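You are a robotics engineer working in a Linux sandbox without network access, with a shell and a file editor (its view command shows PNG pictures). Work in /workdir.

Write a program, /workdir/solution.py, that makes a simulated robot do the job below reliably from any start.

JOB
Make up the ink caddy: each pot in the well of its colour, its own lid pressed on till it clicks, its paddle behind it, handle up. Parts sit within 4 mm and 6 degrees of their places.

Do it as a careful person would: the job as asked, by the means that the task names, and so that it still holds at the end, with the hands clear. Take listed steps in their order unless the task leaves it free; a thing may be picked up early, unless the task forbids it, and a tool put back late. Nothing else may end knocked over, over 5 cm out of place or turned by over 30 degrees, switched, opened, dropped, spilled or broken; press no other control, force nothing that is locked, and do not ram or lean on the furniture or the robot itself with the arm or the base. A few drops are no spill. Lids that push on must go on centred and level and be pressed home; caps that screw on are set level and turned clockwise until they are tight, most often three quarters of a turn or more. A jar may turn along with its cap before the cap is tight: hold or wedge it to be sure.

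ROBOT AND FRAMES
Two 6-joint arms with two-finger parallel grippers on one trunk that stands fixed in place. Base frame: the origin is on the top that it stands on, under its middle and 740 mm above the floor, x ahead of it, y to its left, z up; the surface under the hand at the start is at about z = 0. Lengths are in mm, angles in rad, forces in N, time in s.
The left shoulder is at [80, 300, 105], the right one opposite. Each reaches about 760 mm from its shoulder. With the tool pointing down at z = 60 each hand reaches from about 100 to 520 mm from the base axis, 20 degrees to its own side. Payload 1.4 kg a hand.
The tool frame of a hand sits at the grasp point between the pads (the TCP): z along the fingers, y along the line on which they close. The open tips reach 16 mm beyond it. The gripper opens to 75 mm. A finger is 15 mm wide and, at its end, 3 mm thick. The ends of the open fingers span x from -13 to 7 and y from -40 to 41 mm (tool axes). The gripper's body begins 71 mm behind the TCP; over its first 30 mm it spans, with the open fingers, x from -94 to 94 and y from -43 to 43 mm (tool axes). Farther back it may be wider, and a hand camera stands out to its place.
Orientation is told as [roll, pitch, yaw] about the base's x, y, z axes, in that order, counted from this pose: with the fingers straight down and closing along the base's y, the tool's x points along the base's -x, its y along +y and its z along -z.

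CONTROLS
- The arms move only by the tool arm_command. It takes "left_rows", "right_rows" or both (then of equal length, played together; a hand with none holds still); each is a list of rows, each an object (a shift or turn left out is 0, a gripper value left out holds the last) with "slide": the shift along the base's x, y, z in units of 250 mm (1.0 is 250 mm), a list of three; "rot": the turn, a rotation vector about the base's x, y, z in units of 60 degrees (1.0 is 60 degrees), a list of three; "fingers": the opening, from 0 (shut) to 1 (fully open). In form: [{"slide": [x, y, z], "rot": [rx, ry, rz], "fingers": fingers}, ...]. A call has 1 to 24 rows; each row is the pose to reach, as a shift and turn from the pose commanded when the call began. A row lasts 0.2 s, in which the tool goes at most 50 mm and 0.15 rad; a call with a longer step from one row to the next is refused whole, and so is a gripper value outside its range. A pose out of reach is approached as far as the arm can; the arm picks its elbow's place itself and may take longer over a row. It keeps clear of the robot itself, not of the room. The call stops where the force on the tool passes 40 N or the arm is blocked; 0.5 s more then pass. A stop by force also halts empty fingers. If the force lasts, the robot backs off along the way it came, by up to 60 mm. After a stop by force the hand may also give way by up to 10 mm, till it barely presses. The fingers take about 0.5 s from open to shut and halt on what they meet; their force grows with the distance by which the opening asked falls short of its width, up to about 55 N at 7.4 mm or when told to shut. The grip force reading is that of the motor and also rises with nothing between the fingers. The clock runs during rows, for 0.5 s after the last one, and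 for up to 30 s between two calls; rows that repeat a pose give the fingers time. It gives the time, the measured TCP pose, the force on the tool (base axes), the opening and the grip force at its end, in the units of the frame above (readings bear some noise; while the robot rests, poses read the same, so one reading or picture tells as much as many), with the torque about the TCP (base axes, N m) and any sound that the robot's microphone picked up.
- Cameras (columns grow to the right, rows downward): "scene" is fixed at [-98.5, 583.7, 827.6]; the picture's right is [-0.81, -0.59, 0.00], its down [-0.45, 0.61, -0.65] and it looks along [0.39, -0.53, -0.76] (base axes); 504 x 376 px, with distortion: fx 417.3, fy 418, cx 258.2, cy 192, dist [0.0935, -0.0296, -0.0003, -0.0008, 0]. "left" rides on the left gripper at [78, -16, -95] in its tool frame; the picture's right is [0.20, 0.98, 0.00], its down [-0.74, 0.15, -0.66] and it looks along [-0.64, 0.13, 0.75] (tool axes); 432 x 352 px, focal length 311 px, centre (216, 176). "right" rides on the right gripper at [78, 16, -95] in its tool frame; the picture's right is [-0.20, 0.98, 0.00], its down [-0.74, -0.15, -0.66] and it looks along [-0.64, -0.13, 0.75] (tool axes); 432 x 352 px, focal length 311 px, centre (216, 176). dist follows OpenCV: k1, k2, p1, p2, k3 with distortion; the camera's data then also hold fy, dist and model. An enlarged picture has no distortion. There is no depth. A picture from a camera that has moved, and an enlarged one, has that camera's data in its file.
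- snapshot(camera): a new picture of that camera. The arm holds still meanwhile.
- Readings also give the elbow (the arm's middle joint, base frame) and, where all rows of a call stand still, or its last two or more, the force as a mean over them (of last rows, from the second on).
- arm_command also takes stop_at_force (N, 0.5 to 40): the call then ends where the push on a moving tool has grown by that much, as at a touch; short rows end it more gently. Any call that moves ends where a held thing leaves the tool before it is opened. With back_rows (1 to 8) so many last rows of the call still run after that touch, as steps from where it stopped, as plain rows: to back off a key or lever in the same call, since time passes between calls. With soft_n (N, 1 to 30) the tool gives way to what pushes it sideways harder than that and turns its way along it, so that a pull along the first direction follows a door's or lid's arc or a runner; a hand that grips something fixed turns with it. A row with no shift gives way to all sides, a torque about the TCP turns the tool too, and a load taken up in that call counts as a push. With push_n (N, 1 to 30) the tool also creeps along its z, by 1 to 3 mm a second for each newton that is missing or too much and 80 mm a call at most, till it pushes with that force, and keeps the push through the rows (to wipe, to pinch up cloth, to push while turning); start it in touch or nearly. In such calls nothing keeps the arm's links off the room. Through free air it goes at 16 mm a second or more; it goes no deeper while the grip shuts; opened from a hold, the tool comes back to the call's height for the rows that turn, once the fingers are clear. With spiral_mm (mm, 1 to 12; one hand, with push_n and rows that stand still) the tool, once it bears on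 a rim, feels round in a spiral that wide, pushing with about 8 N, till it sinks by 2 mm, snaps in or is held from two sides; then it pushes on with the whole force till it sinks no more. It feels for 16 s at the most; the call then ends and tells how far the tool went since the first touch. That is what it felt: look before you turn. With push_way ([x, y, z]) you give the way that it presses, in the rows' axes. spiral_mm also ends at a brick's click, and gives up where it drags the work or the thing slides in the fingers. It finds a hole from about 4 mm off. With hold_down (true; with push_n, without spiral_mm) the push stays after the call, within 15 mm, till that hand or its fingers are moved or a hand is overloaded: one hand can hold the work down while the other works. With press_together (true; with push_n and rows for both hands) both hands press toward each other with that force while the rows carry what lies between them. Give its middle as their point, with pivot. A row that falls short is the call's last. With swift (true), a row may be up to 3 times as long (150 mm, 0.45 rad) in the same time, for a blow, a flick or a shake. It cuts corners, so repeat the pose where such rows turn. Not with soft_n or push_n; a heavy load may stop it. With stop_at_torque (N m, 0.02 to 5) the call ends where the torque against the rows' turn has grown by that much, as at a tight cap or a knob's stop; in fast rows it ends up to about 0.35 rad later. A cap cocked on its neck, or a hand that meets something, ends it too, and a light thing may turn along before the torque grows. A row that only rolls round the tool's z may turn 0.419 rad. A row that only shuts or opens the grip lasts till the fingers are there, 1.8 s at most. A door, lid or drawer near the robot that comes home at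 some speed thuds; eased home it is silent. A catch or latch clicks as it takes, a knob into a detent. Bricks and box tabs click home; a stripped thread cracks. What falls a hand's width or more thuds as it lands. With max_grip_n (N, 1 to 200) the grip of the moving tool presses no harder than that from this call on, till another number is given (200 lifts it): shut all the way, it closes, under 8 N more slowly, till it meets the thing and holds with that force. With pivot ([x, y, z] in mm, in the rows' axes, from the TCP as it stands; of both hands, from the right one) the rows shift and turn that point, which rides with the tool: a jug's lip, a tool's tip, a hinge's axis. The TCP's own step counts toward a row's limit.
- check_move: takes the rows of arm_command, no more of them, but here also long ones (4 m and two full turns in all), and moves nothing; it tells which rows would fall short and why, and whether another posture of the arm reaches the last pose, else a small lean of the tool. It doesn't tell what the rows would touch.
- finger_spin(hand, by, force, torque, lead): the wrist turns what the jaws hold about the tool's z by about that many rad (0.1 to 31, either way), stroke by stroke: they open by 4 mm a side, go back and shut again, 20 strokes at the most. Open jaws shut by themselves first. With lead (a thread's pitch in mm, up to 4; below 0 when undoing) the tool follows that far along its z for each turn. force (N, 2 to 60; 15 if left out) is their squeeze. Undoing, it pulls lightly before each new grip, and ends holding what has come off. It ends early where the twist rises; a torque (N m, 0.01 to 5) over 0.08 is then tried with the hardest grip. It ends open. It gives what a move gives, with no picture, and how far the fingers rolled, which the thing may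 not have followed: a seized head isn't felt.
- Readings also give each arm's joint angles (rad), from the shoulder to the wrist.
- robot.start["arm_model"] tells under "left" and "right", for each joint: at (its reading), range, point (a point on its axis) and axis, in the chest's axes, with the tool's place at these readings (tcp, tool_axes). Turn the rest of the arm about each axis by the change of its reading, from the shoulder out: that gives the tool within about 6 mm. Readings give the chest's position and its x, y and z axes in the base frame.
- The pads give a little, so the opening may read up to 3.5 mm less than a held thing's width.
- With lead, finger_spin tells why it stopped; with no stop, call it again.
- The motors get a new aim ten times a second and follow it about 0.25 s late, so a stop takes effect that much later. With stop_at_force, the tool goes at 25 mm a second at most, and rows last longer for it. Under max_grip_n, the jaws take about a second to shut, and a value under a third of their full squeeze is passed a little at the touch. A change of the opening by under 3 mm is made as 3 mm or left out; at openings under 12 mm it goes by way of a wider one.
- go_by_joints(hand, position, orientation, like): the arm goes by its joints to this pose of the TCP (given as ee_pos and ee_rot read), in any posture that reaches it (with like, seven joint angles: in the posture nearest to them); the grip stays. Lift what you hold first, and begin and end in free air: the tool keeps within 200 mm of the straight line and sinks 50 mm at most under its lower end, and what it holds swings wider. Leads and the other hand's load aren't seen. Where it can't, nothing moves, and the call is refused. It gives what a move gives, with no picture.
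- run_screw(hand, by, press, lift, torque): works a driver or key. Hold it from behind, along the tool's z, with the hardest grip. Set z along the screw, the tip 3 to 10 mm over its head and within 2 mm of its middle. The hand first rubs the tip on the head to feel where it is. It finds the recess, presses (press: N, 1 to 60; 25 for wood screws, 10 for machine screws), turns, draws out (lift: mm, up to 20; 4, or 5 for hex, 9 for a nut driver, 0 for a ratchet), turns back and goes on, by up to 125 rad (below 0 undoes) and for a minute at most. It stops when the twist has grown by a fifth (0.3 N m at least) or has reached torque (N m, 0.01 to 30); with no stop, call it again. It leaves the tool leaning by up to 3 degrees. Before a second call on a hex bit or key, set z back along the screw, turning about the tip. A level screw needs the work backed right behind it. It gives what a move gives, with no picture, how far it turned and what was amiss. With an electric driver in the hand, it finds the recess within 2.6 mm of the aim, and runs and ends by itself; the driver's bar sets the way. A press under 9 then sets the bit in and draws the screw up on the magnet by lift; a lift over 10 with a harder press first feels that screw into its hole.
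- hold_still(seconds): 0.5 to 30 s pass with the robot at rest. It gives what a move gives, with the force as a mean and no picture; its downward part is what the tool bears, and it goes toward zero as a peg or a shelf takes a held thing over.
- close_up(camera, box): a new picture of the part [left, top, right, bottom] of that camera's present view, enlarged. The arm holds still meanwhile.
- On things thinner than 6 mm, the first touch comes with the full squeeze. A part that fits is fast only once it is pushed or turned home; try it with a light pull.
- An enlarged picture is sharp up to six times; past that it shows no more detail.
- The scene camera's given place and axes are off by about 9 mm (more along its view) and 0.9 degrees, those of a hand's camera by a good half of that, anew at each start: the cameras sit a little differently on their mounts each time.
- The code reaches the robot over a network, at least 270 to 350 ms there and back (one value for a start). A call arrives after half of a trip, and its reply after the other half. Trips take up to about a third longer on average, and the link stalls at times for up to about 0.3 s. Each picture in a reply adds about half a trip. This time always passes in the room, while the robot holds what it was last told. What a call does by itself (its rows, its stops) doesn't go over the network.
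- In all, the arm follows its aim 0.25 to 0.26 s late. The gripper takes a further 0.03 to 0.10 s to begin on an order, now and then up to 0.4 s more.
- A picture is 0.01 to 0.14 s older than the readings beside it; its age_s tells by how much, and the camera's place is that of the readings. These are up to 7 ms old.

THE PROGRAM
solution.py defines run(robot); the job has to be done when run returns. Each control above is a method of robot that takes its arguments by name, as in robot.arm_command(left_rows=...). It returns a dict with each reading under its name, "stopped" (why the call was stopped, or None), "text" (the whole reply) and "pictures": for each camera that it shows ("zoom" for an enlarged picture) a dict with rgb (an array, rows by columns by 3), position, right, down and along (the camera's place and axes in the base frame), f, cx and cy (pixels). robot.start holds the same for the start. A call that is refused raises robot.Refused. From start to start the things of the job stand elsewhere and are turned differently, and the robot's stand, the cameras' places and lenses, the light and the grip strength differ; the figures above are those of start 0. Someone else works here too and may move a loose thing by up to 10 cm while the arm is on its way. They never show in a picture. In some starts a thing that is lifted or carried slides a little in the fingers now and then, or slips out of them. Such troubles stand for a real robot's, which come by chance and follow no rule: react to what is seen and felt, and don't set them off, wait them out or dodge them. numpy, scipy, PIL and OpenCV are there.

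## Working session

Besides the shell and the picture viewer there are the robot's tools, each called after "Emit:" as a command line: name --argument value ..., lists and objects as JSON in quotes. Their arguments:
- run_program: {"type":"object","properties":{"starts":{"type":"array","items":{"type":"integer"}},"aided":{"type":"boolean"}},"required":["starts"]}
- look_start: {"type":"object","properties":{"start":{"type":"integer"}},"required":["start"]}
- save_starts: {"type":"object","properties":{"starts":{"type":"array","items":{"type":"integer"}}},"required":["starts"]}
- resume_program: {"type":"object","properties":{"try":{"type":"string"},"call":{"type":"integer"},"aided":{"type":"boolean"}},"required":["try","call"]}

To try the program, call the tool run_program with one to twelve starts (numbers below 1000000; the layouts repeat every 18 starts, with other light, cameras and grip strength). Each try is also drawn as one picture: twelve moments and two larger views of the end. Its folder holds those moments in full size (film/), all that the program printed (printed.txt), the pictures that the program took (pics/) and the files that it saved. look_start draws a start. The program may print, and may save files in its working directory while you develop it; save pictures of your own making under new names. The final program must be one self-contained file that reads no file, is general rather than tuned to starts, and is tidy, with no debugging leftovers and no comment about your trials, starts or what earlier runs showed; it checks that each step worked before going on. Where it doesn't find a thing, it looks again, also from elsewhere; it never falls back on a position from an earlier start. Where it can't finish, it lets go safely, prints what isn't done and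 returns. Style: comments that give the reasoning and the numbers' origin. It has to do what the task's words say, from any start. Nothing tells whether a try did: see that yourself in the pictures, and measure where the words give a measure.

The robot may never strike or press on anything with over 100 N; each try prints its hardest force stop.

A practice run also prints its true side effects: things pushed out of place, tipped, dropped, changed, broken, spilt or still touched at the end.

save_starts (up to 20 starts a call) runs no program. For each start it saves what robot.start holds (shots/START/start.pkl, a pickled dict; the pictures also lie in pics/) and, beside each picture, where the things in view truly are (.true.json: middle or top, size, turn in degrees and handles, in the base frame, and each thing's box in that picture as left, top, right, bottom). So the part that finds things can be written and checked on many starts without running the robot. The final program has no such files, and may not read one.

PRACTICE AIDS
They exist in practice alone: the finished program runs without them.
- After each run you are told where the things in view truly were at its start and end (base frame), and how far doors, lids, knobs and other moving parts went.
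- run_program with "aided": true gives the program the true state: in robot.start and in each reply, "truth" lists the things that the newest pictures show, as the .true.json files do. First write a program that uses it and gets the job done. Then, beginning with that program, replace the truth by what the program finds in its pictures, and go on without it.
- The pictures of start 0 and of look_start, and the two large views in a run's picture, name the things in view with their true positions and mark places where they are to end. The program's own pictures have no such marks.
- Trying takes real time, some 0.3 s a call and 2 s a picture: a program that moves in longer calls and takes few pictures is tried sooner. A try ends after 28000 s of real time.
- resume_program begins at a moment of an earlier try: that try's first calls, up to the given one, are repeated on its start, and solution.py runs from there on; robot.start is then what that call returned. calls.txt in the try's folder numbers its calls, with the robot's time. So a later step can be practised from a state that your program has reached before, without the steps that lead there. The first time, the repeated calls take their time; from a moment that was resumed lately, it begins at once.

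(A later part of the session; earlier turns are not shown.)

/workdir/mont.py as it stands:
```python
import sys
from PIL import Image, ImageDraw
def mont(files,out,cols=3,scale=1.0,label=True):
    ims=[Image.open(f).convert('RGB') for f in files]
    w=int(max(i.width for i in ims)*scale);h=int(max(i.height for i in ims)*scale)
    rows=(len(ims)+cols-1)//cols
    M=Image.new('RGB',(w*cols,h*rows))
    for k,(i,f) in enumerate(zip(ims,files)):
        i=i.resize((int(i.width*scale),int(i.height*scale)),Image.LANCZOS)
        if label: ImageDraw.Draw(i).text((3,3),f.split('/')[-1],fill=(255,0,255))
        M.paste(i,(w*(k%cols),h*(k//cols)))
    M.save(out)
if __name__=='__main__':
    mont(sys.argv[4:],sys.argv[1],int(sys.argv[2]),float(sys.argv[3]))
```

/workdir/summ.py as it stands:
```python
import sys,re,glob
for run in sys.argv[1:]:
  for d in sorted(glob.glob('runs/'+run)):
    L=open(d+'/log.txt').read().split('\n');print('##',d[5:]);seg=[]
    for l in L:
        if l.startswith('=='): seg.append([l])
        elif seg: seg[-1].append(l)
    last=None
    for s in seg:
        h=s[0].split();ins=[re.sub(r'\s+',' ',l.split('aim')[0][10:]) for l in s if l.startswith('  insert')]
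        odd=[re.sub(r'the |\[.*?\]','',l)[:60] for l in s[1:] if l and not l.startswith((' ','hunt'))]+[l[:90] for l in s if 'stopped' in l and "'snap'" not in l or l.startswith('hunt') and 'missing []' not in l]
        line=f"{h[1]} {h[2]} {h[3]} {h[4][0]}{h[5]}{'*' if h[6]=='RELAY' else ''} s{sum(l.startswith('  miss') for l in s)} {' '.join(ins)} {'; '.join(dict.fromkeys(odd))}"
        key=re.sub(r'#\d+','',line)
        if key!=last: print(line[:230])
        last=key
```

Emit:
run_program --starts '[3,13,4,11,1,7]' --aided true

```text
start 3: the program ran to its end; ended at 1694 s after 812 calls; force stops 0; side effects: none; picture: runs/028_start3/film.png
truly, at the start (base frame, mm): ink caddy middle [369.0, 6.0, 25.0], turned -92.0 degrees; blue ink pot middle [405.0, 357.0, 35.0], turned -90.0 degrees; blue ink paddle middle [392.0, -366.0, 59.0], turned -95.0 degrees; yellow ink pot middle [285.0, 403.0, 35.0], turned -90.0 degrees; yellow ink paddle middle [405.0, -229.0, 59.0], turned -95.0 degrees; red ink pot middle [391.0, 432.0, 35.0], turned -90.0 degrees; red ink paddle middle [396.0, -320.0, 59.0], turned -95.0 degrees; white ink pot middle [389.0, 282.0, 35.0], turned -90.0 degrees; white ink paddle middle [391.0, -412.0, 59.0], turned -95.0 degrees; black ink pot middle [285.0, 313.0, 35.0], turned -90.0 degrees; black ink paddle middle [401.0, -274.0, 59.0], turned -95.0 degrees; blue pot lid middle [308.0, -390.0, 16.0], turned -95.0 degrees; yellow pot lid middle [323.0, -235.0, 16.0], turned -95.0 degrees; red pot lid middle [239.0, -266.0, 16.0], turned -95.0 degrees; white pot lid middle [315.0, -313.0, 16.0], turned -95.0 degrees; black pot lid middle [232.0, -345.0, 16.0], turned -95.0 degrees
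truly, at the end (base frame, mm): ink caddy middle [369.0, 6.0, 25.0], turned -92.0 degrees; blue ink pot middle [359.0, 136.0, 40.0], turned -176.0 degrees; blue ink paddle middle [425.0, 132.0, 64.0], turned -93.0 degrees; yellow ink pot middle [358.0, 70.0, 40.0], turned 167.0 degrees; yellow ink paddle middle [423.0, 67.0, 64.0], turned -93.0 degrees; red ink pot middle [354.0, 7.0, 40.0], turned 163.0 degrees; red ink paddle middle [420.0, 4.0, 64.0], turned -92.0 degrees; white ink pot middle [351.0, -58.0, 40.0], turned -168.0 degrees; white ink paddle middle [418.0, -59.0, 64.0], turned -92.0 degrees; black ink paddle middle [415.0, -123.0, 64.0], turned -92.0 degrees; blue pot lid middle [359.0, 136.0, 62.0], turned 70.0 degrees; yellow pot lid middle [358.0, 70.0, 62.0], turned -118.0 degrees; red pot lid middle [354.0, 7.0, 62.0], turned -29.0 degrees; white pot lid middle [351.0, -58.0, 62.0], turned -113.0 degrees; pot board middle [330.0, 357.0, 5.0], turned -90.0 degrees; lid board middle [313.0, -313.0, 19.0], turned -95.0 degrees

start 13: the program ran to its end; ended at 1631 s after 747 calls; force stops 0; side effects: none; picture: runs/028_start13/film.png
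truly, at the start (base frame, mm): ink caddy middle [387.0, 11.0, 25.0], turned -96.0 degrees; blue ink pot middle [411.0, 370.0, 35.0], turned -94.0 degrees; blue ink paddle middle [392.0, -397.0, 59.0], turned -90.0 degrees; yellow ink pot middle [295.0, 423.0, 35.0], turned -94.0 degrees; yellow ink paddle middle [391.0, -259.0, 59.0], turned -90.0 degrees; red ink pot middle [402.0, 446.0, 35.0], turned -94.0 degrees; red ink paddle middle [392.0, -351.0, 59.0], turned -90.0 degrees; white ink pot middle [391.0, 296.0, 35.0], turned -94.0 degrees; white ink paddle middle [392.0, -443.0, 59.0], turned -90.0 degrees; black ink pot middle [288.0, 334.0, 35.0], turned -94.0 degrees; black ink paddle middle [391.0, -305.0, 59.0], turned -90.0 degrees; blue pot lid middle [310.0, -429.0, 16.0], turned -90.0 degrees; yellow pot lid middle [310.0, -273.0, 16.0], turned -90.0 degrees; red pot lid middle [230.0, -312.0, 16.0], turned -90.0 degrees; white pot lid middle [310.0, -351.0, 16.0], turned -90.0 degrees; black pot lid middle [230.0, -391.0, 16.0], turned -90.0 degrees
truly, at the end (base frame, mm): ink caddy middle [387.0, 11.0, 25.0], turned -96.0 degrees; blue ink pot middle [384.0, 139.0, 40.0], turned 167.0 degrees; blue ink paddle middle [446.0, 133.0, 64.0], turned -96.0 degrees; yellow ink pot middle [378.0, 76.0, 40.0], turned 151.0 degrees; yellow ink paddle middle [441.0, 71.0, 64.0], turned -95.0 degrees; red ink pot middle [372.0, 12.0, 40.0], turned 160.0 degrees; red ink paddle middle [434.0, 6.0, 64.0], turned -96.0 degrees; white ink pot middle [365.0, -50.0, 40.0], turned -177.0 degrees; white ink paddle middle [427.0, -58.0, 64.0], turned -96.0 degrees; black ink pot middle [360.0, -116.0, 40.0], turned 157.0 degrees; black ink paddle middle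 [421.0, -120.0, 64.0], turned -96.0 degrees; blue pot lid middle [384.0, 139.0, 62.0], turned 54.0 degrees; yellow pot lid middle [378.0, 76.0, 62.0], turned -89.0 degrees; red pot lid middle [372.0, 12.0, 62.0], turned -60.0 degrees; white pot lid middle [365.0, -50.0, 62.0], turned 53.0 degrees; black pot lid middle [360.0, -116.0, 62.0], turned 3.0 degrees

start 4: the program ran to its end; ended at 1674 s after 762 calls; force stops 0; side effects: none; picture: runs/028_start4/film.png
truly, at the start (base frame, mm): ink caddy middle [372.0, -2.0, 25.0], turned 85.0 degrees; blue ink pot middle [379.0, 324.0, 35.0], turned -114.0 degrees; blue ink paddle middle [396.0, -379.0, 59.0], turned -94.0 degrees; yellow ink pot middle [287.0, 413.0, 35.0], turned -114.0 degrees; yellow ink paddle middle [405.0, -241.0, 59.0], turned -94.0 degrees; red ink pot middle [395.0, 398.0, 35.0], turned -114.0 degrees; red ink paddle middle [398.0, -333.0, 59.0], turned -94.0 degrees; white ink pot middle [334.0, 261.0, 35.0], turned -114.0 degrees; white ink paddle middle [393.0, -424.0, 59.0], turned -94.0 degrees; black ink pot middle [251.0, 331.0, 35.0], turned -114.0 degrees; black ink paddle middle [402.0, -287.0, 59.0], turned -94.0 degrees; blue pot lid middle [313.0, -405.0, 16.0], turned -94.0 degrees; yellow pot lid middle [323.0, -250.0, 16.0], turned -94.0 degrees; red pot lid middle [238.0, -294.0, 16.0], turned -97.0 degrees; white pot lid middle [318.0, -327.0, 16.0], turned -94.0 degrees; black pot lid middle [232.0, -374.0, 16.0], turned 134.0 degrees
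truly, at the end (base frame, mm): ink caddy middle [372.0, -2.0, 25.0], turned 85.0 degrees; blue ink pot middle [376.0, -131.0, 40.0], turned 132.0 degrees; blue ink paddle middle [309.0, -123.0, 64.0], turned -95.0 degrees; yellow ink pot middle [380.0, -67.0, 40.0], turned 118.0 degrees; yellow ink paddle middle [319.0, -61.0, 64.0], turned -95.0 degrees; red ink pot middle [387.0, -2.0, 40.0], turned 148.0 degrees; red ink paddle middle [321.0, 3.0, 64.0], turned -95.0 degrees; white ink pot middle [393.0, 62.0, 40.0], turned 168.0 degrees; white ink paddle middle [327.0, 66.0, 64.0], turned -96.0 degrees; black ink pot middle [399.0, 125.0, 40.0], turned 150.0 degrees; black ink paddle middle [334.0, 131.0, 64.0], turned -95.0 degrees; blue pot lid middle [376.0, -131.0, 62.0], turned 39.0 degrees; yellow pot lid middle [380.0, -67.0, 62.0], turned -127.0 degrees; red pot lid middle [239.0, -294.0, 16.0], turned -97.0 degrees; white pot lid middle [393.0, 62.0, 62.0], turned -85.0 degrees; black pot lid middle [399.0, 125.0, 62.0], turned -99.0 degrees

start 11: the program ran to its end; ended at 1650 s after 812 calls; force stops 0; side effects: none; picture: runs/028_start11/film.png
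truly, at the start (base frame, mm): ink caddy middle [335.0, 105.0, 25.0], turned -88.0 degrees; blue ink pot middle [404.0, 454.0, 35.0], turned -81.0 degrees; blue ink paddle middle [394.0, -289.0, 59.0], turned -91.0 degrees; yellow ink pot middle [279.0, 479.0, 35.0], turned -81.0 degrees; yellow ink paddle middle [395.0, -151.0, 59.0], turned -91.0 degrees; red ink pot middle [389.0, 522.0, 35.0], turned -7.0 degrees; red ink paddle middle [394.0, -243.0, 59.0], turned -91.0 degrees; white ink pot middle [402.0, 378.0, 35.0], turned -81.0 degrees; white ink paddle middle [393.0, -335.0, 59.0], turned -91.0 degrees; black ink pot middle [293.0, 390.0, 35.0], turned -81.0 degrees; black ink paddle middle [395.0, -197.0, 59.0], turned -91.0 degrees; blue pot lid middle [312.0, -320.0, 16.0], turned -91.0 degrees; yellow pot lid middle [314.0, -164.0, 16.0], turned -91.0 degrees; red pot lid middle [233.0, -201.0, 16.0], turned -91.0 degrees; white pot lid middle [313.0, -242.0, 16.0], turned -91.0 degrees; black pot lid middle [232.0, -281.0, 16.0], turned -91.0 degrees
truly, at the end (base frame, mm): ink caddy middle [335.0, 105.0, 25.0], turned -88.0 degrees; blue ink pot middle [316.0, 232.0, 40.0], turned -58.0 degrees; blue ink paddle middle [382.0, 235.0, 64.0], turned -88.0 degrees; yellow ink pot middle [319.0, 168.0, 40.0], turned 166.0 degrees; yellow ink paddle middle [384.0, 170.0, 64.0], turned -88.0 degrees; red ink pot middle [319.0, 105.0, 40.0], turned -125.0 degrees; red ink paddle middle [382.0, 105.0, 64.0], turned -89.0 degrees; white ink pot middle [321.0, 40.0, 40.0], turned -167.0 degrees; white ink paddle middle [386.0, 43.0, 64.0], turned -88.0 degrees; black ink pot middle [323.0, -23.0, 40.0], turned -150.0 degrees; black ink paddle middle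 [388.0, -21.0, 64.0], turned -89.0 degrees; blue pot lid middle [316.0, 232.0, 62.0], turned 78.0 degrees; yellow pot lid middle [319.0, 168.0, 62.0], turned -45.0 degrees; red pot lid middle [319.0, 105.0, 62.0], turned -28.0 degrees; white pot lid middle [321.0, 40.0, 62.0], turned -111.0 degrees; black pot lid middle [232.0, -281.0, 16.0], turned -91.0 degrees

start 1: the program ran to its end; ended at 1134 s after 545 calls; force stops 0; side effects: none; picture: runs/028_start1/film.png
truly, at the start (base frame, mm): ink caddy middle [308.0, -19.0, 25.0], turned -90.0 degrees; blue ink pot middle [383.0, 342.0, 35.0], turned -73.0 degrees; blue ink paddle middle [412.0, -366.0, 59.0], turned -90.0 degrees; yellow ink pot middle [234.0, 358.0, 35.0], turned 33.0 degrees; yellow ink paddle middle [412.0, -228.0, 59.0], turned -90.0 degrees; red ink pot middle [336.0, 408.0, 35.0], turned -46.0 degrees; red ink paddle middle [412.0, -320.0, 59.0], turned -90.0 degrees; white ink pot middle [391.0, 266.0, 35.0], turned -73.0 degrees; white ink paddle middle [415.0, -412.0, 59.0], turned -90.0 degrees; black ink pot middle [281.0, 264.0, 35.0], turned -73.0 degrees; black ink paddle middle [412.0, -273.0, 59.0], turned -90.0 degrees; blue pot lid middle [331.0, -398.0, 16.0], turned -90.0 degrees; yellow pot lid middle [331.0, -242.0, 16.0], turned -90.0 degrees; red pot lid middle [251.0, -280.0, 16.0], turned -90.0 degrees; white pot lid middle [331.0, -320.0, 16.0], turned -90.0 degrees; black pot lid middle [242.0, -379.0, 16.0], turned -23.0 degrees
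truly, at the end (base frame, mm): ink caddy middle [308.0, -19.0, 25.0], turned -90.0 degrees; blue ink pot middle [293.0, 110.0, 40.0], turned -158.0 degrees; blue ink paddle middle [355.0, 109.0, 64.0], turned -90.0 degrees; yellow ink pot middle [292.0, 45.0, 40.0], turned -60.0 degrees; yellow ink paddle middle [359.0, 45.0, 64.0], turned -90.0 degrees; red ink pot middle [293.0, -19.0, 40.0], turned -147.0 degrees; red ink paddle middle [355.0, -17.0, 64.0], turned -90.0 degrees; white ink pot middle [292.0, -83.0, 40.0], turned -143.0 degrees; white ink paddle middle [358.0, -82.0, 64.0], turned -90.0 degrees; black ink pot middle [292.0, -147.0, 40.0], turned -179.0 degrees; black ink paddle middle [355.0, -146.0, 64.0], turned -90.0 degrees; blue pot lid middle [293.0, 110.0, 62.0], turned 44.0 degrees; yellow pot lid middle [292.0, 45.0, 62.0], turned -83.0 degrees; red pot lid middle [293.0, -19.0, 62.0], turned -32.0 degrees; white pot lid middle [292.0, -83.0, 62.0], turned 51.0 degrees; black pot lid middle [292.0, -147.0, 62.0], turned 69.0 degrees

start 7: the program ran to its end; ended at 1672 s after 757 calls; force stops 0; side effects: none; picture: runs/028_start7/film.png
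truly, at the start (base frame, mm): ink caddy middle [366.0, -37.0, 25.0], turned -95.0 degrees; blue ink pot middle [403.0, 308.0, 35.0], turned -104.0 degrees; blue ink paddle middle [385.0, -435.0, 59.0], turned -91.0 degrees; yellow ink pot middle [298.0, 381.0, 35.0], turned -104.0 degrees; yellow ink paddle middle [387.0, -297.0, 59.0], turned -91.0 degrees; red ink pot middle [407.0, 384.0, 35.0], turned -104.0 degrees; red ink paddle middle [385.0, -389.0, 59.0], turned -91.0 degrees; white ink pot middle [370.0, 239.0, 35.0], turned -104.0 degrees; white ink paddle middle [384.0, -481.0, 59.0], turned -91.0 degrees; black ink pot middle [268.0, 309.0, 35.0], turned -85.0 degrees; black ink paddle middle [386.0, -343.0, 59.0], turned -91.0 degrees; blue pot lid middle [303.0, -466.0, 16.0], turned -91.0 degrees; yellow pot lid middle [305.0, -310.0, 16.0], turned -91.0 degrees; red pot lid middle [225.0, -347.0, 16.0], turned -91.0 degrees; white pot lid middle [304.0, -388.0, 16.0], turned -91.0 degrees; black pot lid middle [223.0, -427.0, 16.0], turned -91.0 degrees
truly, at the end (base frame, mm): ink caddy middle [388.0, 250.0, 25.0], turned -103.0 degrees; blue ink pot middle [402.0, 380.0, 40.0], turned 163.0 degrees; blue ink paddle middle [463.0, 365.0, 64.0], turned -103.0 degrees; yellow ink pot middle [389.0, 317.0, 40.0], turned 155.0 degrees; yellow ink paddle middle [449.0, 302.0, 64.0], turned -103.0 degrees; red ink pot middle [373.0, 255.0, 40.0], turned 98.0 degrees; red ink paddle middle [436.0, 239.0, 64.0], turned -103.0 degrees; white ink pot middle [359.0, 192.0, 40.0], turned 163.0 degrees; white ink paddle middle [330.0, -26.0, 59.0], turned -54.0 degrees; black ink pot middle [345.0, 128.0, 40.0], turned 140.0 degrees; black ink paddle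 middle [250.0, 87.0, 59.0], turned -54.0 degrees; blue pot lid middle [402.0, 380.0, 62.0], turned 51.0 degrees; yellow pot lid middle [389.0, 317.0, 62.0], turned -107.0 degrees; red pot lid middle [373.0, 255.0, 62.0], turned -50.0 degrees; white pot lid middle [359.0, 192.0, 62.0], turned 46.0 degrees; black pot lid middle [345.0, 128.0, 62.0], turned -4.0 degrees
```

```bash
cd /workdir && python3 summ.py '028_start3' '028_start4' 028_start11 028_start7 | cut -c1-210; grep -h -E "^(not done|the caddy is|END)" runs/028_*/log.txt
```

```text
## 028_start3
black pot #64 l10* s0  black pot has slipped out of left hand;   #74 stopped stopped in row 4 (left hand): the held thing left the tool; the commanded po;   #74 text ['stopped in row 4 (left hand): the held thi
black pot #76 l10* s2 96 True [-0.2 -0.7 2.8]  
black pot #101 r10 s5 139 True [-0.6 -0.9 -0.9]  
white pot #144 l14 s3 168 True [-0.9 0.3 0.7]  
red pot #173 l10 s4 207 True [1. 0.3 0. ]  
yellow pot #212 l10 s4 243 True [-0.5 -0.4 -0.2]  
blue pot #248 l10 s4 278 True [-0.9 0.4 -0.2]  
blue lid #283 r10* s2 306 True [ 0.3 -1. 1.5]  
blue lid #311 l10 s0  blue lid isn't seen where it was
blue lid #320 l10 s0  left hand was held up on its way to 
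blue lid #329 l10 s3 349 True [-0.2 0.9 0.3]  
yellow lid #354 r14 s0  right hand was held up on its way to 
yellow lid #369 r14 s3 402 True [ 0.6 -0. -0.5]  
red lid #407 r10 s4 443 True [-0.1 -0.4 -0.3]  
white lid #448 r10 s4 481 True [-0.3 -0.2 0.6]  
black lid #486 r10 s3 506 True [-0.4 -0. 0.6]  
blue paddle #511 r22* s2 532 True [ 0.9 -0.1 -1. ]  
blue paddle #537 l22 s3 565 True [ 0.5 0. -1.1]  
yellow paddle #570 r22* s5 616 True [-0.1 -0.2 0.6]  
yellow paddle #621 l22 s10 691 True [-0.2 -1.1 -0.5]  
red paddle #696 r22 s3 727 True [ 0.6 0.4 -1.2]  
white paddle #732 r14 s2 755 True [-0.3 1.3 -0.2]  
black paddle #768 r10 s3 792 True [ 2.2 -0.5 -5.6]  caddy is made up; END 812
## 028_start4
blue pot #58 l10* s2 79 True [-0.2 0.6 1.8]  
blue pot #84 r10 s2 103 True [ 0.9 -0.6 -0.1]  
yellow pot #108 l10* s2 126 True [-0.1 -0.2 1.8]  
yellow pot #131 r10 s0  yellow pot has slipped out of right hand;   #141 stopped stopped in row 6 (right hand): the held thing left the tool; the commanded ;   #141 text ['stopped in row 6 (right hand): the hel
yellow pot #143 r10 s3 163 True [-0.5 -0.4 -0.1]  
red pot #168 l14 s3 196 True [ 0. -0.5 -0.1]  
white pot #201 l10 s3 224 True [-0.3 0.5 -0.4]  
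black pot #229 l10 s3 254 True [ 0. 0.3 -0.5]  
black lid #259 r10* s2 279 True [0.5 0.8 2. ]  
black lid #284 l10 s2 305 True [-0.4 -0.1 0.3]  
white lid #310 r10* s2 329 True [ 0.2 -0.9 1.7]  
white lid #334 l10 s2 356 True [-0.3 0.5 -0.2]  
red lid #361 r10 s0  right hand was held up on its way to ;   #365 stopped None {'right hand out of reach, approached as far as the arm can': "row 7 (;   #369 stopped None {'right hand out of reach, approached 
red lid #374 r10 s0  right hand was held up on its way to ;   #380 stopped None {'right hand out of reach, approached as far as the arm can': "row 1 (;   #381 stopped None {'right hand out of reach, approached 
red lid #385 r10 s0  right hand was held up on its way to ;   #389 stopped None {'right hand out of reach, approached as far as the arm can': "row 7 (;   #391 stopped None {'right hand out of reach, approached 
red lid #396 r10 s0  right hand was held up on its way to ;   #404 stopped None {'right hand out of reach, approached as far as the arm can': "row 1 (;   #405 stopped None {'right hand out of reach, approached 
red lid #409 r10 s0  right hand was held up on its way to ;   #413 stopped None {'right hand out of reach, approached as far as the arm can': "row 7 (;   #415 stopped None {'right hand out of reach, approached 
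yellow lid #431 r10 s3 459 True [-0.1 0.4 -0.6]  
blue lid #464 r10 s3 491 True [-0.1 -0.2 -0.4]  
black paddle #496 r10* s3 523 True [ 1.3 0.5 -1. ]  
black paddle #528 l14 s2 547 True [ 1.8 -0.4 -0.7]  
white paddle #552 r22 s3 579 True [ 0.2 -1.3 0.5]  
red paddle #584 r10 s3 607 True [ 1.6 -0.8 -2.2]  
yellow paddle #612 r10 s3 637 True [-0.1 0.3 -0.9]  
blue paddle #642 r10 s3 666 True [ 1.1 0.7 -1. ]  
red lid #683 r10 s0  right hand was held up on its way to ;   #686 stopped None {'right hand out of reach, approached as far as the arm can': "row 7 (;   #688 stopped None {'right hand out of reach, approached 
red lid #704 r10 s0  right hand was held up on its way to ;   #710 stopped None {'right hand out of reach, approached as far as the arm can': "row 1 (;   #711 stopped None {'right hand out of reach, approached 
red lid #726 r10 s0  right hand was held up on its way to ;   #730 stopped None {'right hand out of reach, approached as far as the arm can': "row 7 (;   #732 stopped None {'right hand out of reach, approached 
red lid #737 r10 s0  right hand was held up on its way to ; not done: red lid; END 762;   #743 stopped None {'right hand out of reach, approached as far as the arm can': "row 1 (;   #744 stopped None {'right ha
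## 028_start11
black pot #54 l10 s4 83 True [0.3 0.1 0.3]  
white pot #88 l10 s3 108 True [ 0.1 0.6 -0.6]  
red pot #113 l10 s3 140 True [-1.4 0.4 0.1]  
yellow pot #145 l10 s3 166 True [-0.3 0.5 -0.1]  
blue pot #171 l10 s2 188 True [-0.5 0.6 -0.4]  
blue lid #193 r10* s3 221 True [0.9 1. 2.8]  
blue lid #226 l10 s2 246 True [0.2 0.1 0.6]  
yellow lid #251 r10* s2 272 True [-0.1 -0.6 2.2]  
yellow lid #277 l10 s3 299 True [-0.1 0.7 1.2]  
red lid #304 r10* s2 321 True [ 0.4 -0.1 1.5]  
red lid #326 l10 s3 353 True [-0.8 0.6 1.2]  
white lid #358 r10 s3 386 True [0.8 0.2 0.4]  
black lid #391 r10 s0  right hand was held up on its way to ;   #396 stopped None {'right hand out of reach, approached as far as the arm can': "row 1 (;   #397 stopped None {'right hand out of reach, approache
black lid #420 r10 s0  right hand was held up on its way to ;   #427 stopped None {'right hand out of reach, approached as far as the arm can': "row 2 (;   #428 stopped None {'right hand out of reach, approache
black lid #431 r10 s0  right hand was held up on its way to ;   #436 stopped None {'right hand out of reach, approached as far as the arm can': "row 1 (;   #437 stopped None {'right hand out of reach, approache
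blue paddle #450 r18* s3 476 True [-0.8 0.3 2.1]  
blue paddle #481 l26 s2 502 True [ 0.8 1. -0.2]  
yellow paddle #507 r18* s3 530 True [-0.6 -0. 3. ]  
yellow paddle #535 l26 s3 561 True [ 0.7 0.3 -0.9]  
red paddle #566 r18* s3 593 True [ 1.5 1.1 -0.3]  
red paddle #598 l26 s5 640 True [ 2.2 -0.5 -0.8]  
white paddle #645 r26 s5 690 True [0.4 0.8 0.2]  
black paddle #695 r18 s3 727 True [ 2.3 1. -2.8]  
black lid #742 r10 s0  right hand was held up on its way to ;   #749 stopped None {'right hand out of reach, approached as far as the arm can': "row 2 (;   #750 stopped None {'right hand out of reach, approache
black lid #753 r10 s0  right hand was held up on its way to ;   #756 stopped None {'right hand out of reach, approached as far as the arm can': "row 7 (;   #760 stopped None {'right hand out of reach, approache
black lid #764 r10 s0  right hand was held up on its way to ;   #769 stopped None {'right hand out of reach, approached as far as the arm can': "row 2 (;   #770 stopped None {'right hand out of reach, approache
black lid #792 r10 s0  right hand was held up on its way to ; not done: black lid; END 812;   #797 stopped None {'right hand out of reach, approached as far as the arm can': "row 1 (;   #798 stopped None {'righ
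## 028_start7
black pot #56 l10* s3 78 True [ 0.5 -0.8 2.3]  
black pot #83 r10 s3 109 True [-0.5 0.2 -0.7]  
white pot #114 l10* s2 133 True [ 0.6 -0.4 2.3]  
white pot #138 r10 s3 164 True [-0.3 -0.1 -0.2]  
red pot #169 l14 s3 196 True [-1.4 0.3 -0.6]  
yellow pot #201 l10 s0  yellow pot has slipped out of left hand;   #210 stopped stopped in row 5 (left hand): the held thing left the tool; the commanded p;   #210 text ['stopped in row 5 (left hand): the held 
yellow pot #212 l10 s3 233 True [ 1.2 0.1 -0.6]  
blue pot #238 l10 s3 262 True [ 0.1 0.9 -0.6]  
blue lid #267 r10* s2 290 True [-0.3 -1.4 3.5]  
blue lid #295 l10 s3 321 True [-0.7 0.3 1.3]  
yellow lid #326 r10 s0  yellow lid isn't seen where it was
yellow lid #333 r10 s0  right hand was held up on its way to 
yellow lid #346 r10 s3 376 True [-0.3 0.1 -0.1]  
red lid #381 r10 s4 410 True [-0.8 -0.6 0.7]  
white lid #415 r10 s7 438 False [ 0.1 0.6 11.8]  458 True [-1.4 -0.9 1.1]  white lid has met rim of its place
black lid #463 r10 s3 486 True [-0.1 0.2 -0.1]  
blue paddle #491 r26* s3 515 True [ 0.8 -0.4 -1. ]  
blue paddle #520 l22 s2 541 True [ 1. 0. -0.]  
yellow paddle #546 r26 s4 576 True [-1.2 0.8 1.1]  
red paddle #581 r18 s3 612 True [ 2.4 -0.4 -4.2]  red paddle isn't seen in right hand
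red paddle #617 r18 s2 638 True [1.9 0.6 0.5]  
white paddle #643 r10 s1  white paddle isn't seen in right hand; right hand can't reach place for white paddle; right hand has no clear way to ; arms can't take black paddle to its place;   #675 stopped stopped
white paddle #757 l18 s0  right hand has no clear way to ; arms can't take black paddle to its place; not done: white paddle, black paddle; END 757
the caddy is made up
END 545
not done: black lid
END 812
the caddy is made up
END 747
the caddy is made up
END 812
not done: red lid
END 762
not done: white paddle, black paddle
END 757
```

View /workdir/runs/028_start7/film.png

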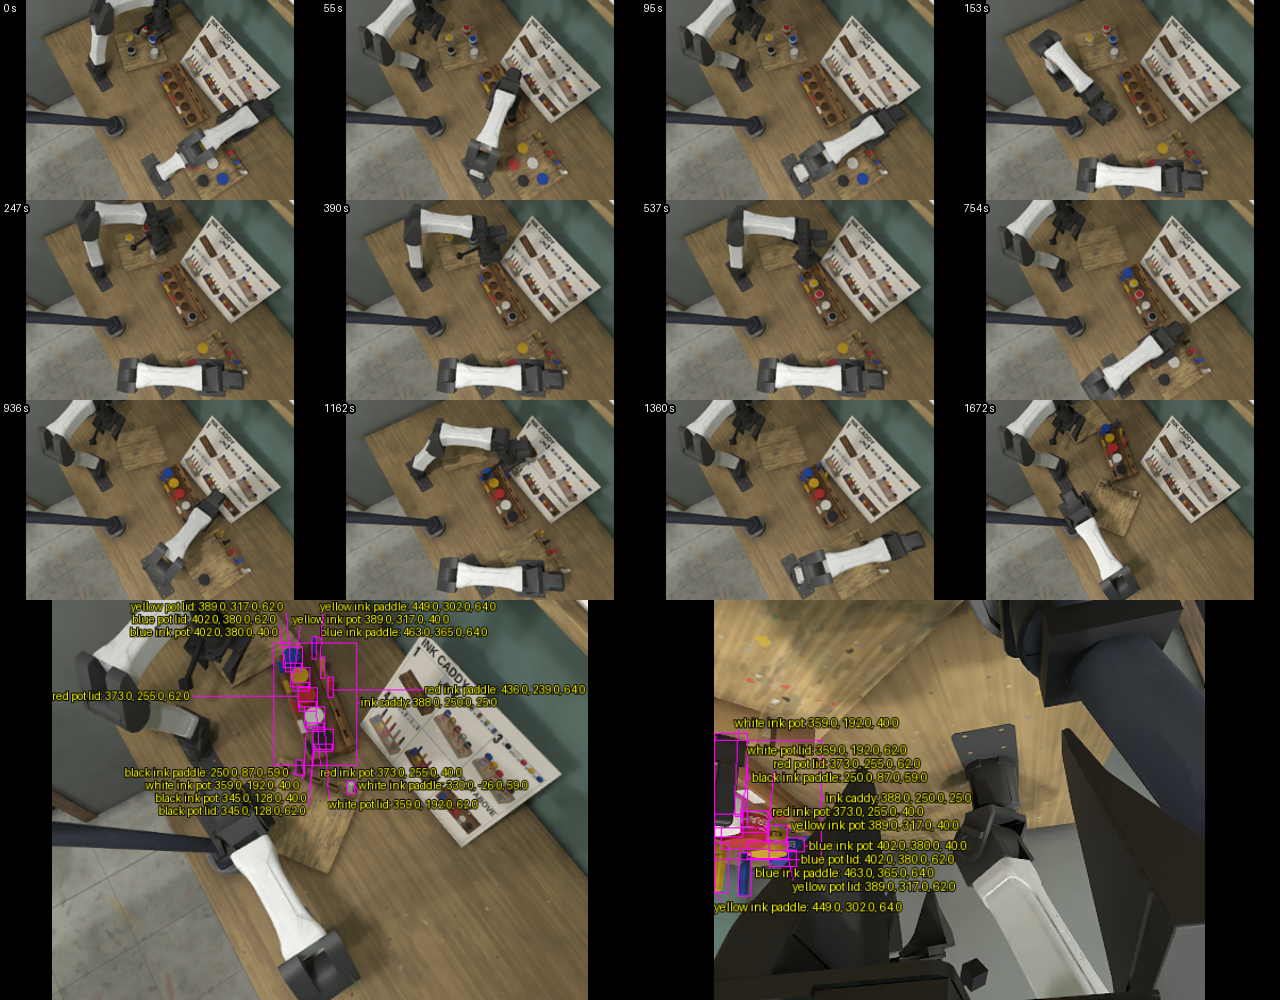

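```bash
cd /workdir && sed -n '/== white paddle #643/,$p' runs/028_start7/log.txt | cut -c1-220 | head -40; ls runs/028_start7/ov | grep -E '^6[4-9]' | tr '\n' ' '
```

```text
== white paddle #643 right 10 direct [425.8 -97.1  14.6]
  grip #649 0.0 -> 13.1 57.8 at [ 394.  -467.4   82.7]
the white paddle isn't seen in the right hand
the white paddle isn't seen in the right hand
  load #666 [53 0.58 r0.09 v0.51] in hand [ 6.6 -1.1 71.7] [ 380.6 -110.3   80.6] tilt [-3.8 -3. ] yaw -5.4
  caddy None [57 0.22 r1.00 v0.15] [382.3 -29.3   0.6] tilt [0.1 0.1] yaw -94.7
  miss [-45.2 -13.2  66. ] 
the right hand can't reach the place for the white paddle
the right hand can't reach the place for the white paddle
  #675 stopped stopped in row 3 (right hand): the force on the tool changed by as much as was asked; the commanded pose now lies on the row's line, as far along as the tool got {'stopped in row 3 (right hand)': "the forc
  #675 text ["stopped in row 3 (right hand): the force on the tool changed by as much as was asked; the commanded pose now lies on the row's line, as far along as the tool got"]
  grip #677 23.6 -> 23.5 0.1 at [296.7 -46.9 141.5]
  locate #681 white paddle False [1 0.03 r0.31 v0.57] 
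  locate #683 white paddle False [17 0.30 r0.21 v1.00] 
  locate #685 white paddle False [10 0.18 r0.32 v1.00] 
  locate #687 white paddle False [20 0.48 r0.37 v0.75] 
  locate #689 white paddle False [10 0.18 r0.36 v1.00] 
  locate #691 black paddle False [10 0.18 r0.18 v1.00] 
  locate #691 white paddle False [3 0.05 r0.25 v1.00] 
  locate #693 black paddle False [14 0.25 r0.00 v1.00] 
  locate #693 white paddle False [29 0.48 r0.07 v1.00] 
  locate #695 black paddle False [14 0.25 r0.24 v1.00] 
  locate #695 white paddle False [18 0.32 r0.17 v1.00] 
  locate #697 black paddle False [10 0.16 r0.29 v1.00] 
  locate #697 white paddle False [7 0.30 r0.11 v0.41] 
  locate #699 black paddle False [19 0.30 r0.01 v1.00] 
  locate #699 white paddle False [8 0.19 r0.11 v0.75] 
  locate #701 black paddle False [8 0.14 r0.00 v1.00] 
  locate #701 white paddle False [6 0.11 r0.25 v1.00] 
  locate #703 white paddle False [0 0.00 r0.06 v0.00] 
  locate #705 white paddle False [5 0.20 r0.17 v0.45] 
  locate #707 black paddle False [5 0.09 r0.00 v1.00] 
  locate #707 white paddle False [7 0.20 r0.16 v0.62] 
  locate #709 white paddle False [12 0.21 r0.29 v1.00] 
  locate #711 white paddle False [0 0.00 r0.06 v0.00] 
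  locate #713 white paddle False [3 0.08 r0.34 v0.68] 
  locate #715 white paddle False [6 0.11 r0.23 v0.96] 
  locate #717 white paddle False [30 0.54 r0.32 v1.00] 
  locate #719 white paddle False [15 0.27 r0.22 v1.00] 
  locate #721 white paddle False [14 0.25 r0.32 v1.00] 
643.jpg 645.jpg 647.jpg 657.jpg 661.jpg 666.jpg 674.jpg 681.jpg 683.jpg 685.jpg 687.jpg 689.jpg 691.jpg 693.jpg 695.jpg 697.jpg 699.jpg 
```

```bash
cd /workdir && grep -h -B1 -A1 "  held" runs/028_start{3,7,13,1}/log.txt | cut -c1-170 | head -30; grep -h -m4 "out of reach" runs/028_start{4,11}/log.txt | cut -c1-420; grep -h -m3 "  held" runs/028_start{4,11}/log.txt; grep -h -m2 "held up" runs/028_start{4,11}/log.txt
```

```text
  #74 text ['stopped in row 4 (left hand): the held thing left the tool; the commanded pose is now the measured one']
  held #74 [  3.    0.7 -26.5] F [-1.2 -0.4  0. ] lean 10.0 yaw 5.0
the black pot has slipped out of the left hand
--
  locate #324 black lid False [7 0.14 r0.20 v0.94] 
  held #327 [ 0.4 -5.7  3.3] F [ 0.6  1.4 -1.7] lean 11.0 yaw -75.0
the left hand was held up on its way to [138.   2.  25.]
--
  settle #363 [-0.8  0.4  0.3]
  held #366 [ 5.8 -1.4  4.7] F [-5.3  2.2 13.9] lean 16.0 yaw 13.0
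the right hand was held up on its way to [ 317. -231.   28.]
--
  #210 text ['stopped in row 5 (left hand): the held thing left the tool; the commanded pose is now the measured one']
  held #210 [ -1.1  -0.9 -15.8] F [ 0.2 -0.3 -0.2] lean 10.0 yaw 19.0
the yellow pot has slipped out of the left hand
--
  settle #340 [-0.1  1.2  1.4]
  held #343 [12.  -2.7  4.4] F [-9.3  1.1 17.4] lean 12.0 yaw -63.0
the right hand was held up on its way to [ 318. -301.   27.]
--
  #155 text ['stopped in row 4 (left hand): the held thing left the tool; the commanded pose is now the measured one']
  held #155 [  0.9  -0.5 -24.4] F [-0.7 -0.2  0.7] lean 10.0 yaw 23.0
the red pot has slipped out of the left hand
--
  #377 text ["right hand out of reach, approached as far as the arm can: row 1 (row 1: the arm would meet the robot's body; short by 6.0 mm and 0.0 rad)"]
  held #377 [-0.3  0.2  5.7] F [-0.3  1.5  1.7] lean 10.0 yaw 24.0
the right hand was held up on its way to [ 209. -313.   29.]
--
  #388 text ["right hand out of reach, approached as far as the arm can: row 1 (row 1: the arm would meet the robot's body; short by 8.0 mm and 0.017 rad)"]
  held #388 [-0.   3.2  6.3] F [-0.5 -1.4  1.4] lean 10.0 yaw 25.0
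  #365 stopped None {'right hand out of reach, approached as far as the arm can': "row 7 (row 7: the arm would meet the robot's body; short by 4.0 mm and 0.0 rad)"}
  #365 text ["right hand out of reach, approached as far as the arm can: row 7 (row 7: the arm would meet the robot's body; short by 4.0 mm and 0.0 rad)"]
  #369 stopped None {'right hand out of reach, approached as far as the arm can': "row 1 (row 1: the arm would meet the robot's body; short by 7.0 mm and 0.0 rad)"}
  #369 text ["right hand out of reach, approached as far as the arm can: row 1 (row 1: the arm would meet the robot's body; short by 7.0 mm and 0.0 rad)"]
  #396 stopped None {'right hand out of reach, approached as far as the arm can': "row 1 (row 1: the arm would meet the robot's body; short by 5.0 mm and 0.0 rad)"}
  #396 text ["right hand out of reach, approached as far as the arm can: row 1 (row 1: the arm would meet the robot's body; short by 5.0 mm and 0.0 rad)"]
  #397 stopped None {'right hand out of reach, approached as far as the arm can': "row 1 (row 1: the arm would meet the robot's body; short by 7.0 mm and 0.0 rad)"}
  #397 text ["right hand out of reach, approached as far as the arm can: row 1 (row 1: the arm would meet the robot's body; short by 7.0 mm and 0.0 rad)"]
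  held #141 [  1.6   2.5 -15.3] F [-0.8  0.4  0.3] lean 11.0 yaw 69.0
  held #371 [ 0.1 -0.6 21.2] F [0.3 0.4 1. ] lean 10.0 yaw 20.0
  held #382 [-0.3  0.1 24.5] F [-0.3 -1.4  0.6] lean 10.0 yaw 20.0
  held #398 [-1.6 -0.7 18.1] F [ 0.7 -1.7  2. ] lean 10.0 yaw 25.0
  held #407 [-0.9 -1.5 17.8] F [0.2 1.  1.4] lean 10.0 yaw 24.0
  held #418 [-0.1  0.3 16.5] F [-1.6  0.3  1.4] lean 10.0 yaw 25.0
the right hand was held up on its way to [ 247. -294.   28.]
the right hand was held up on its way to [ 247. -294.   28.]
the right hand was held up on its way to [ 246. -276.   27.]
the right hand was held up on its way to [ 247. -276.   27.]
```

```bash
cd /workdir && python3 mont.py pics/m.png 2 0.7 runs/028_start7/ov/{647,657,661,666}.jpg; sed -n 648,660p runs/028_start7/calls.txt | tr '\n' ';'; grep -A8 "== red paddle #581" runs/028_start7/log.txt | cut -c1-160;  grep -E "^  load" runs/028_start7/log.txt | sed -n '/#6[0-3]/p' | cut -c1-150
```

```text
648 1410.0 s arm_command;649 1411.7 s arm_command;650 1414.2 s arm_command;651 1415.9 s arm_command;652 1417.2 s arm_command;653 1423.8 s arm_command;654 1425.8 s arm_command;655 1427.3 s arm_command;656 1427.7 s snapshot;657 1428.2 s close_up;658 1434.5 s arm_command;659 1436.3 s arm_command;660 1436.8 s snapshot;== red paddle #581 right 18 direct [432.2 -34.9  14.2]
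  grip #587 0.0 -> 13.1 58.5 at [ 399.7 -378.7   82.1]
the red paddle isn't seen in the right hand
  load #595 [44 0.56 r0.24 v0.43] in hand [ 8.3 -0.5 66.1] [ 371.5 -377.7   83.5] tilt [0.2 1. ] yaw -5.5
  miss [-32.8   3.9  75. ] 
  settle #601 [-0.8 -0.9  1.8]
  load #603 [49 0.61 r0.30 v0.44] in hand [ 8.9 -0.4 68.6] [ 403.7 -382.5   48.8] tilt [-0.1  1. ] yaw -5.7
  miss [-0.6 -0.8 40.3] 
  settle #608 [-0.7  0.1 -0.1]
  load #603 [49 0.61 r0.30 v0.44] in hand [ 8.9 -0.4 68.6] [ 403.7 -382.5   48.8] tilt [-0.1  1. ] yaw -5.7
  load #610 [62 0.62 r0.47 v0.56] in hand [12.1 -0.5 81.4] [ 404.3 -381.6   36.3] tilt [-0.1 -1.2] yaw -5.6
  load #629 [55 0.50 r0.62 v0.61] in hand [20.6 -0.9 76. ] [390.6 -31.4  76.5] tilt [-0.5  1.1] yaw -4.9
  load #636 [71 0.65 r0.68 v0.61] in hand [20.8 -0.7 76.6] [431.1 -35.8  60.3] tilt [0.1 2.4] yaw -4.9
```

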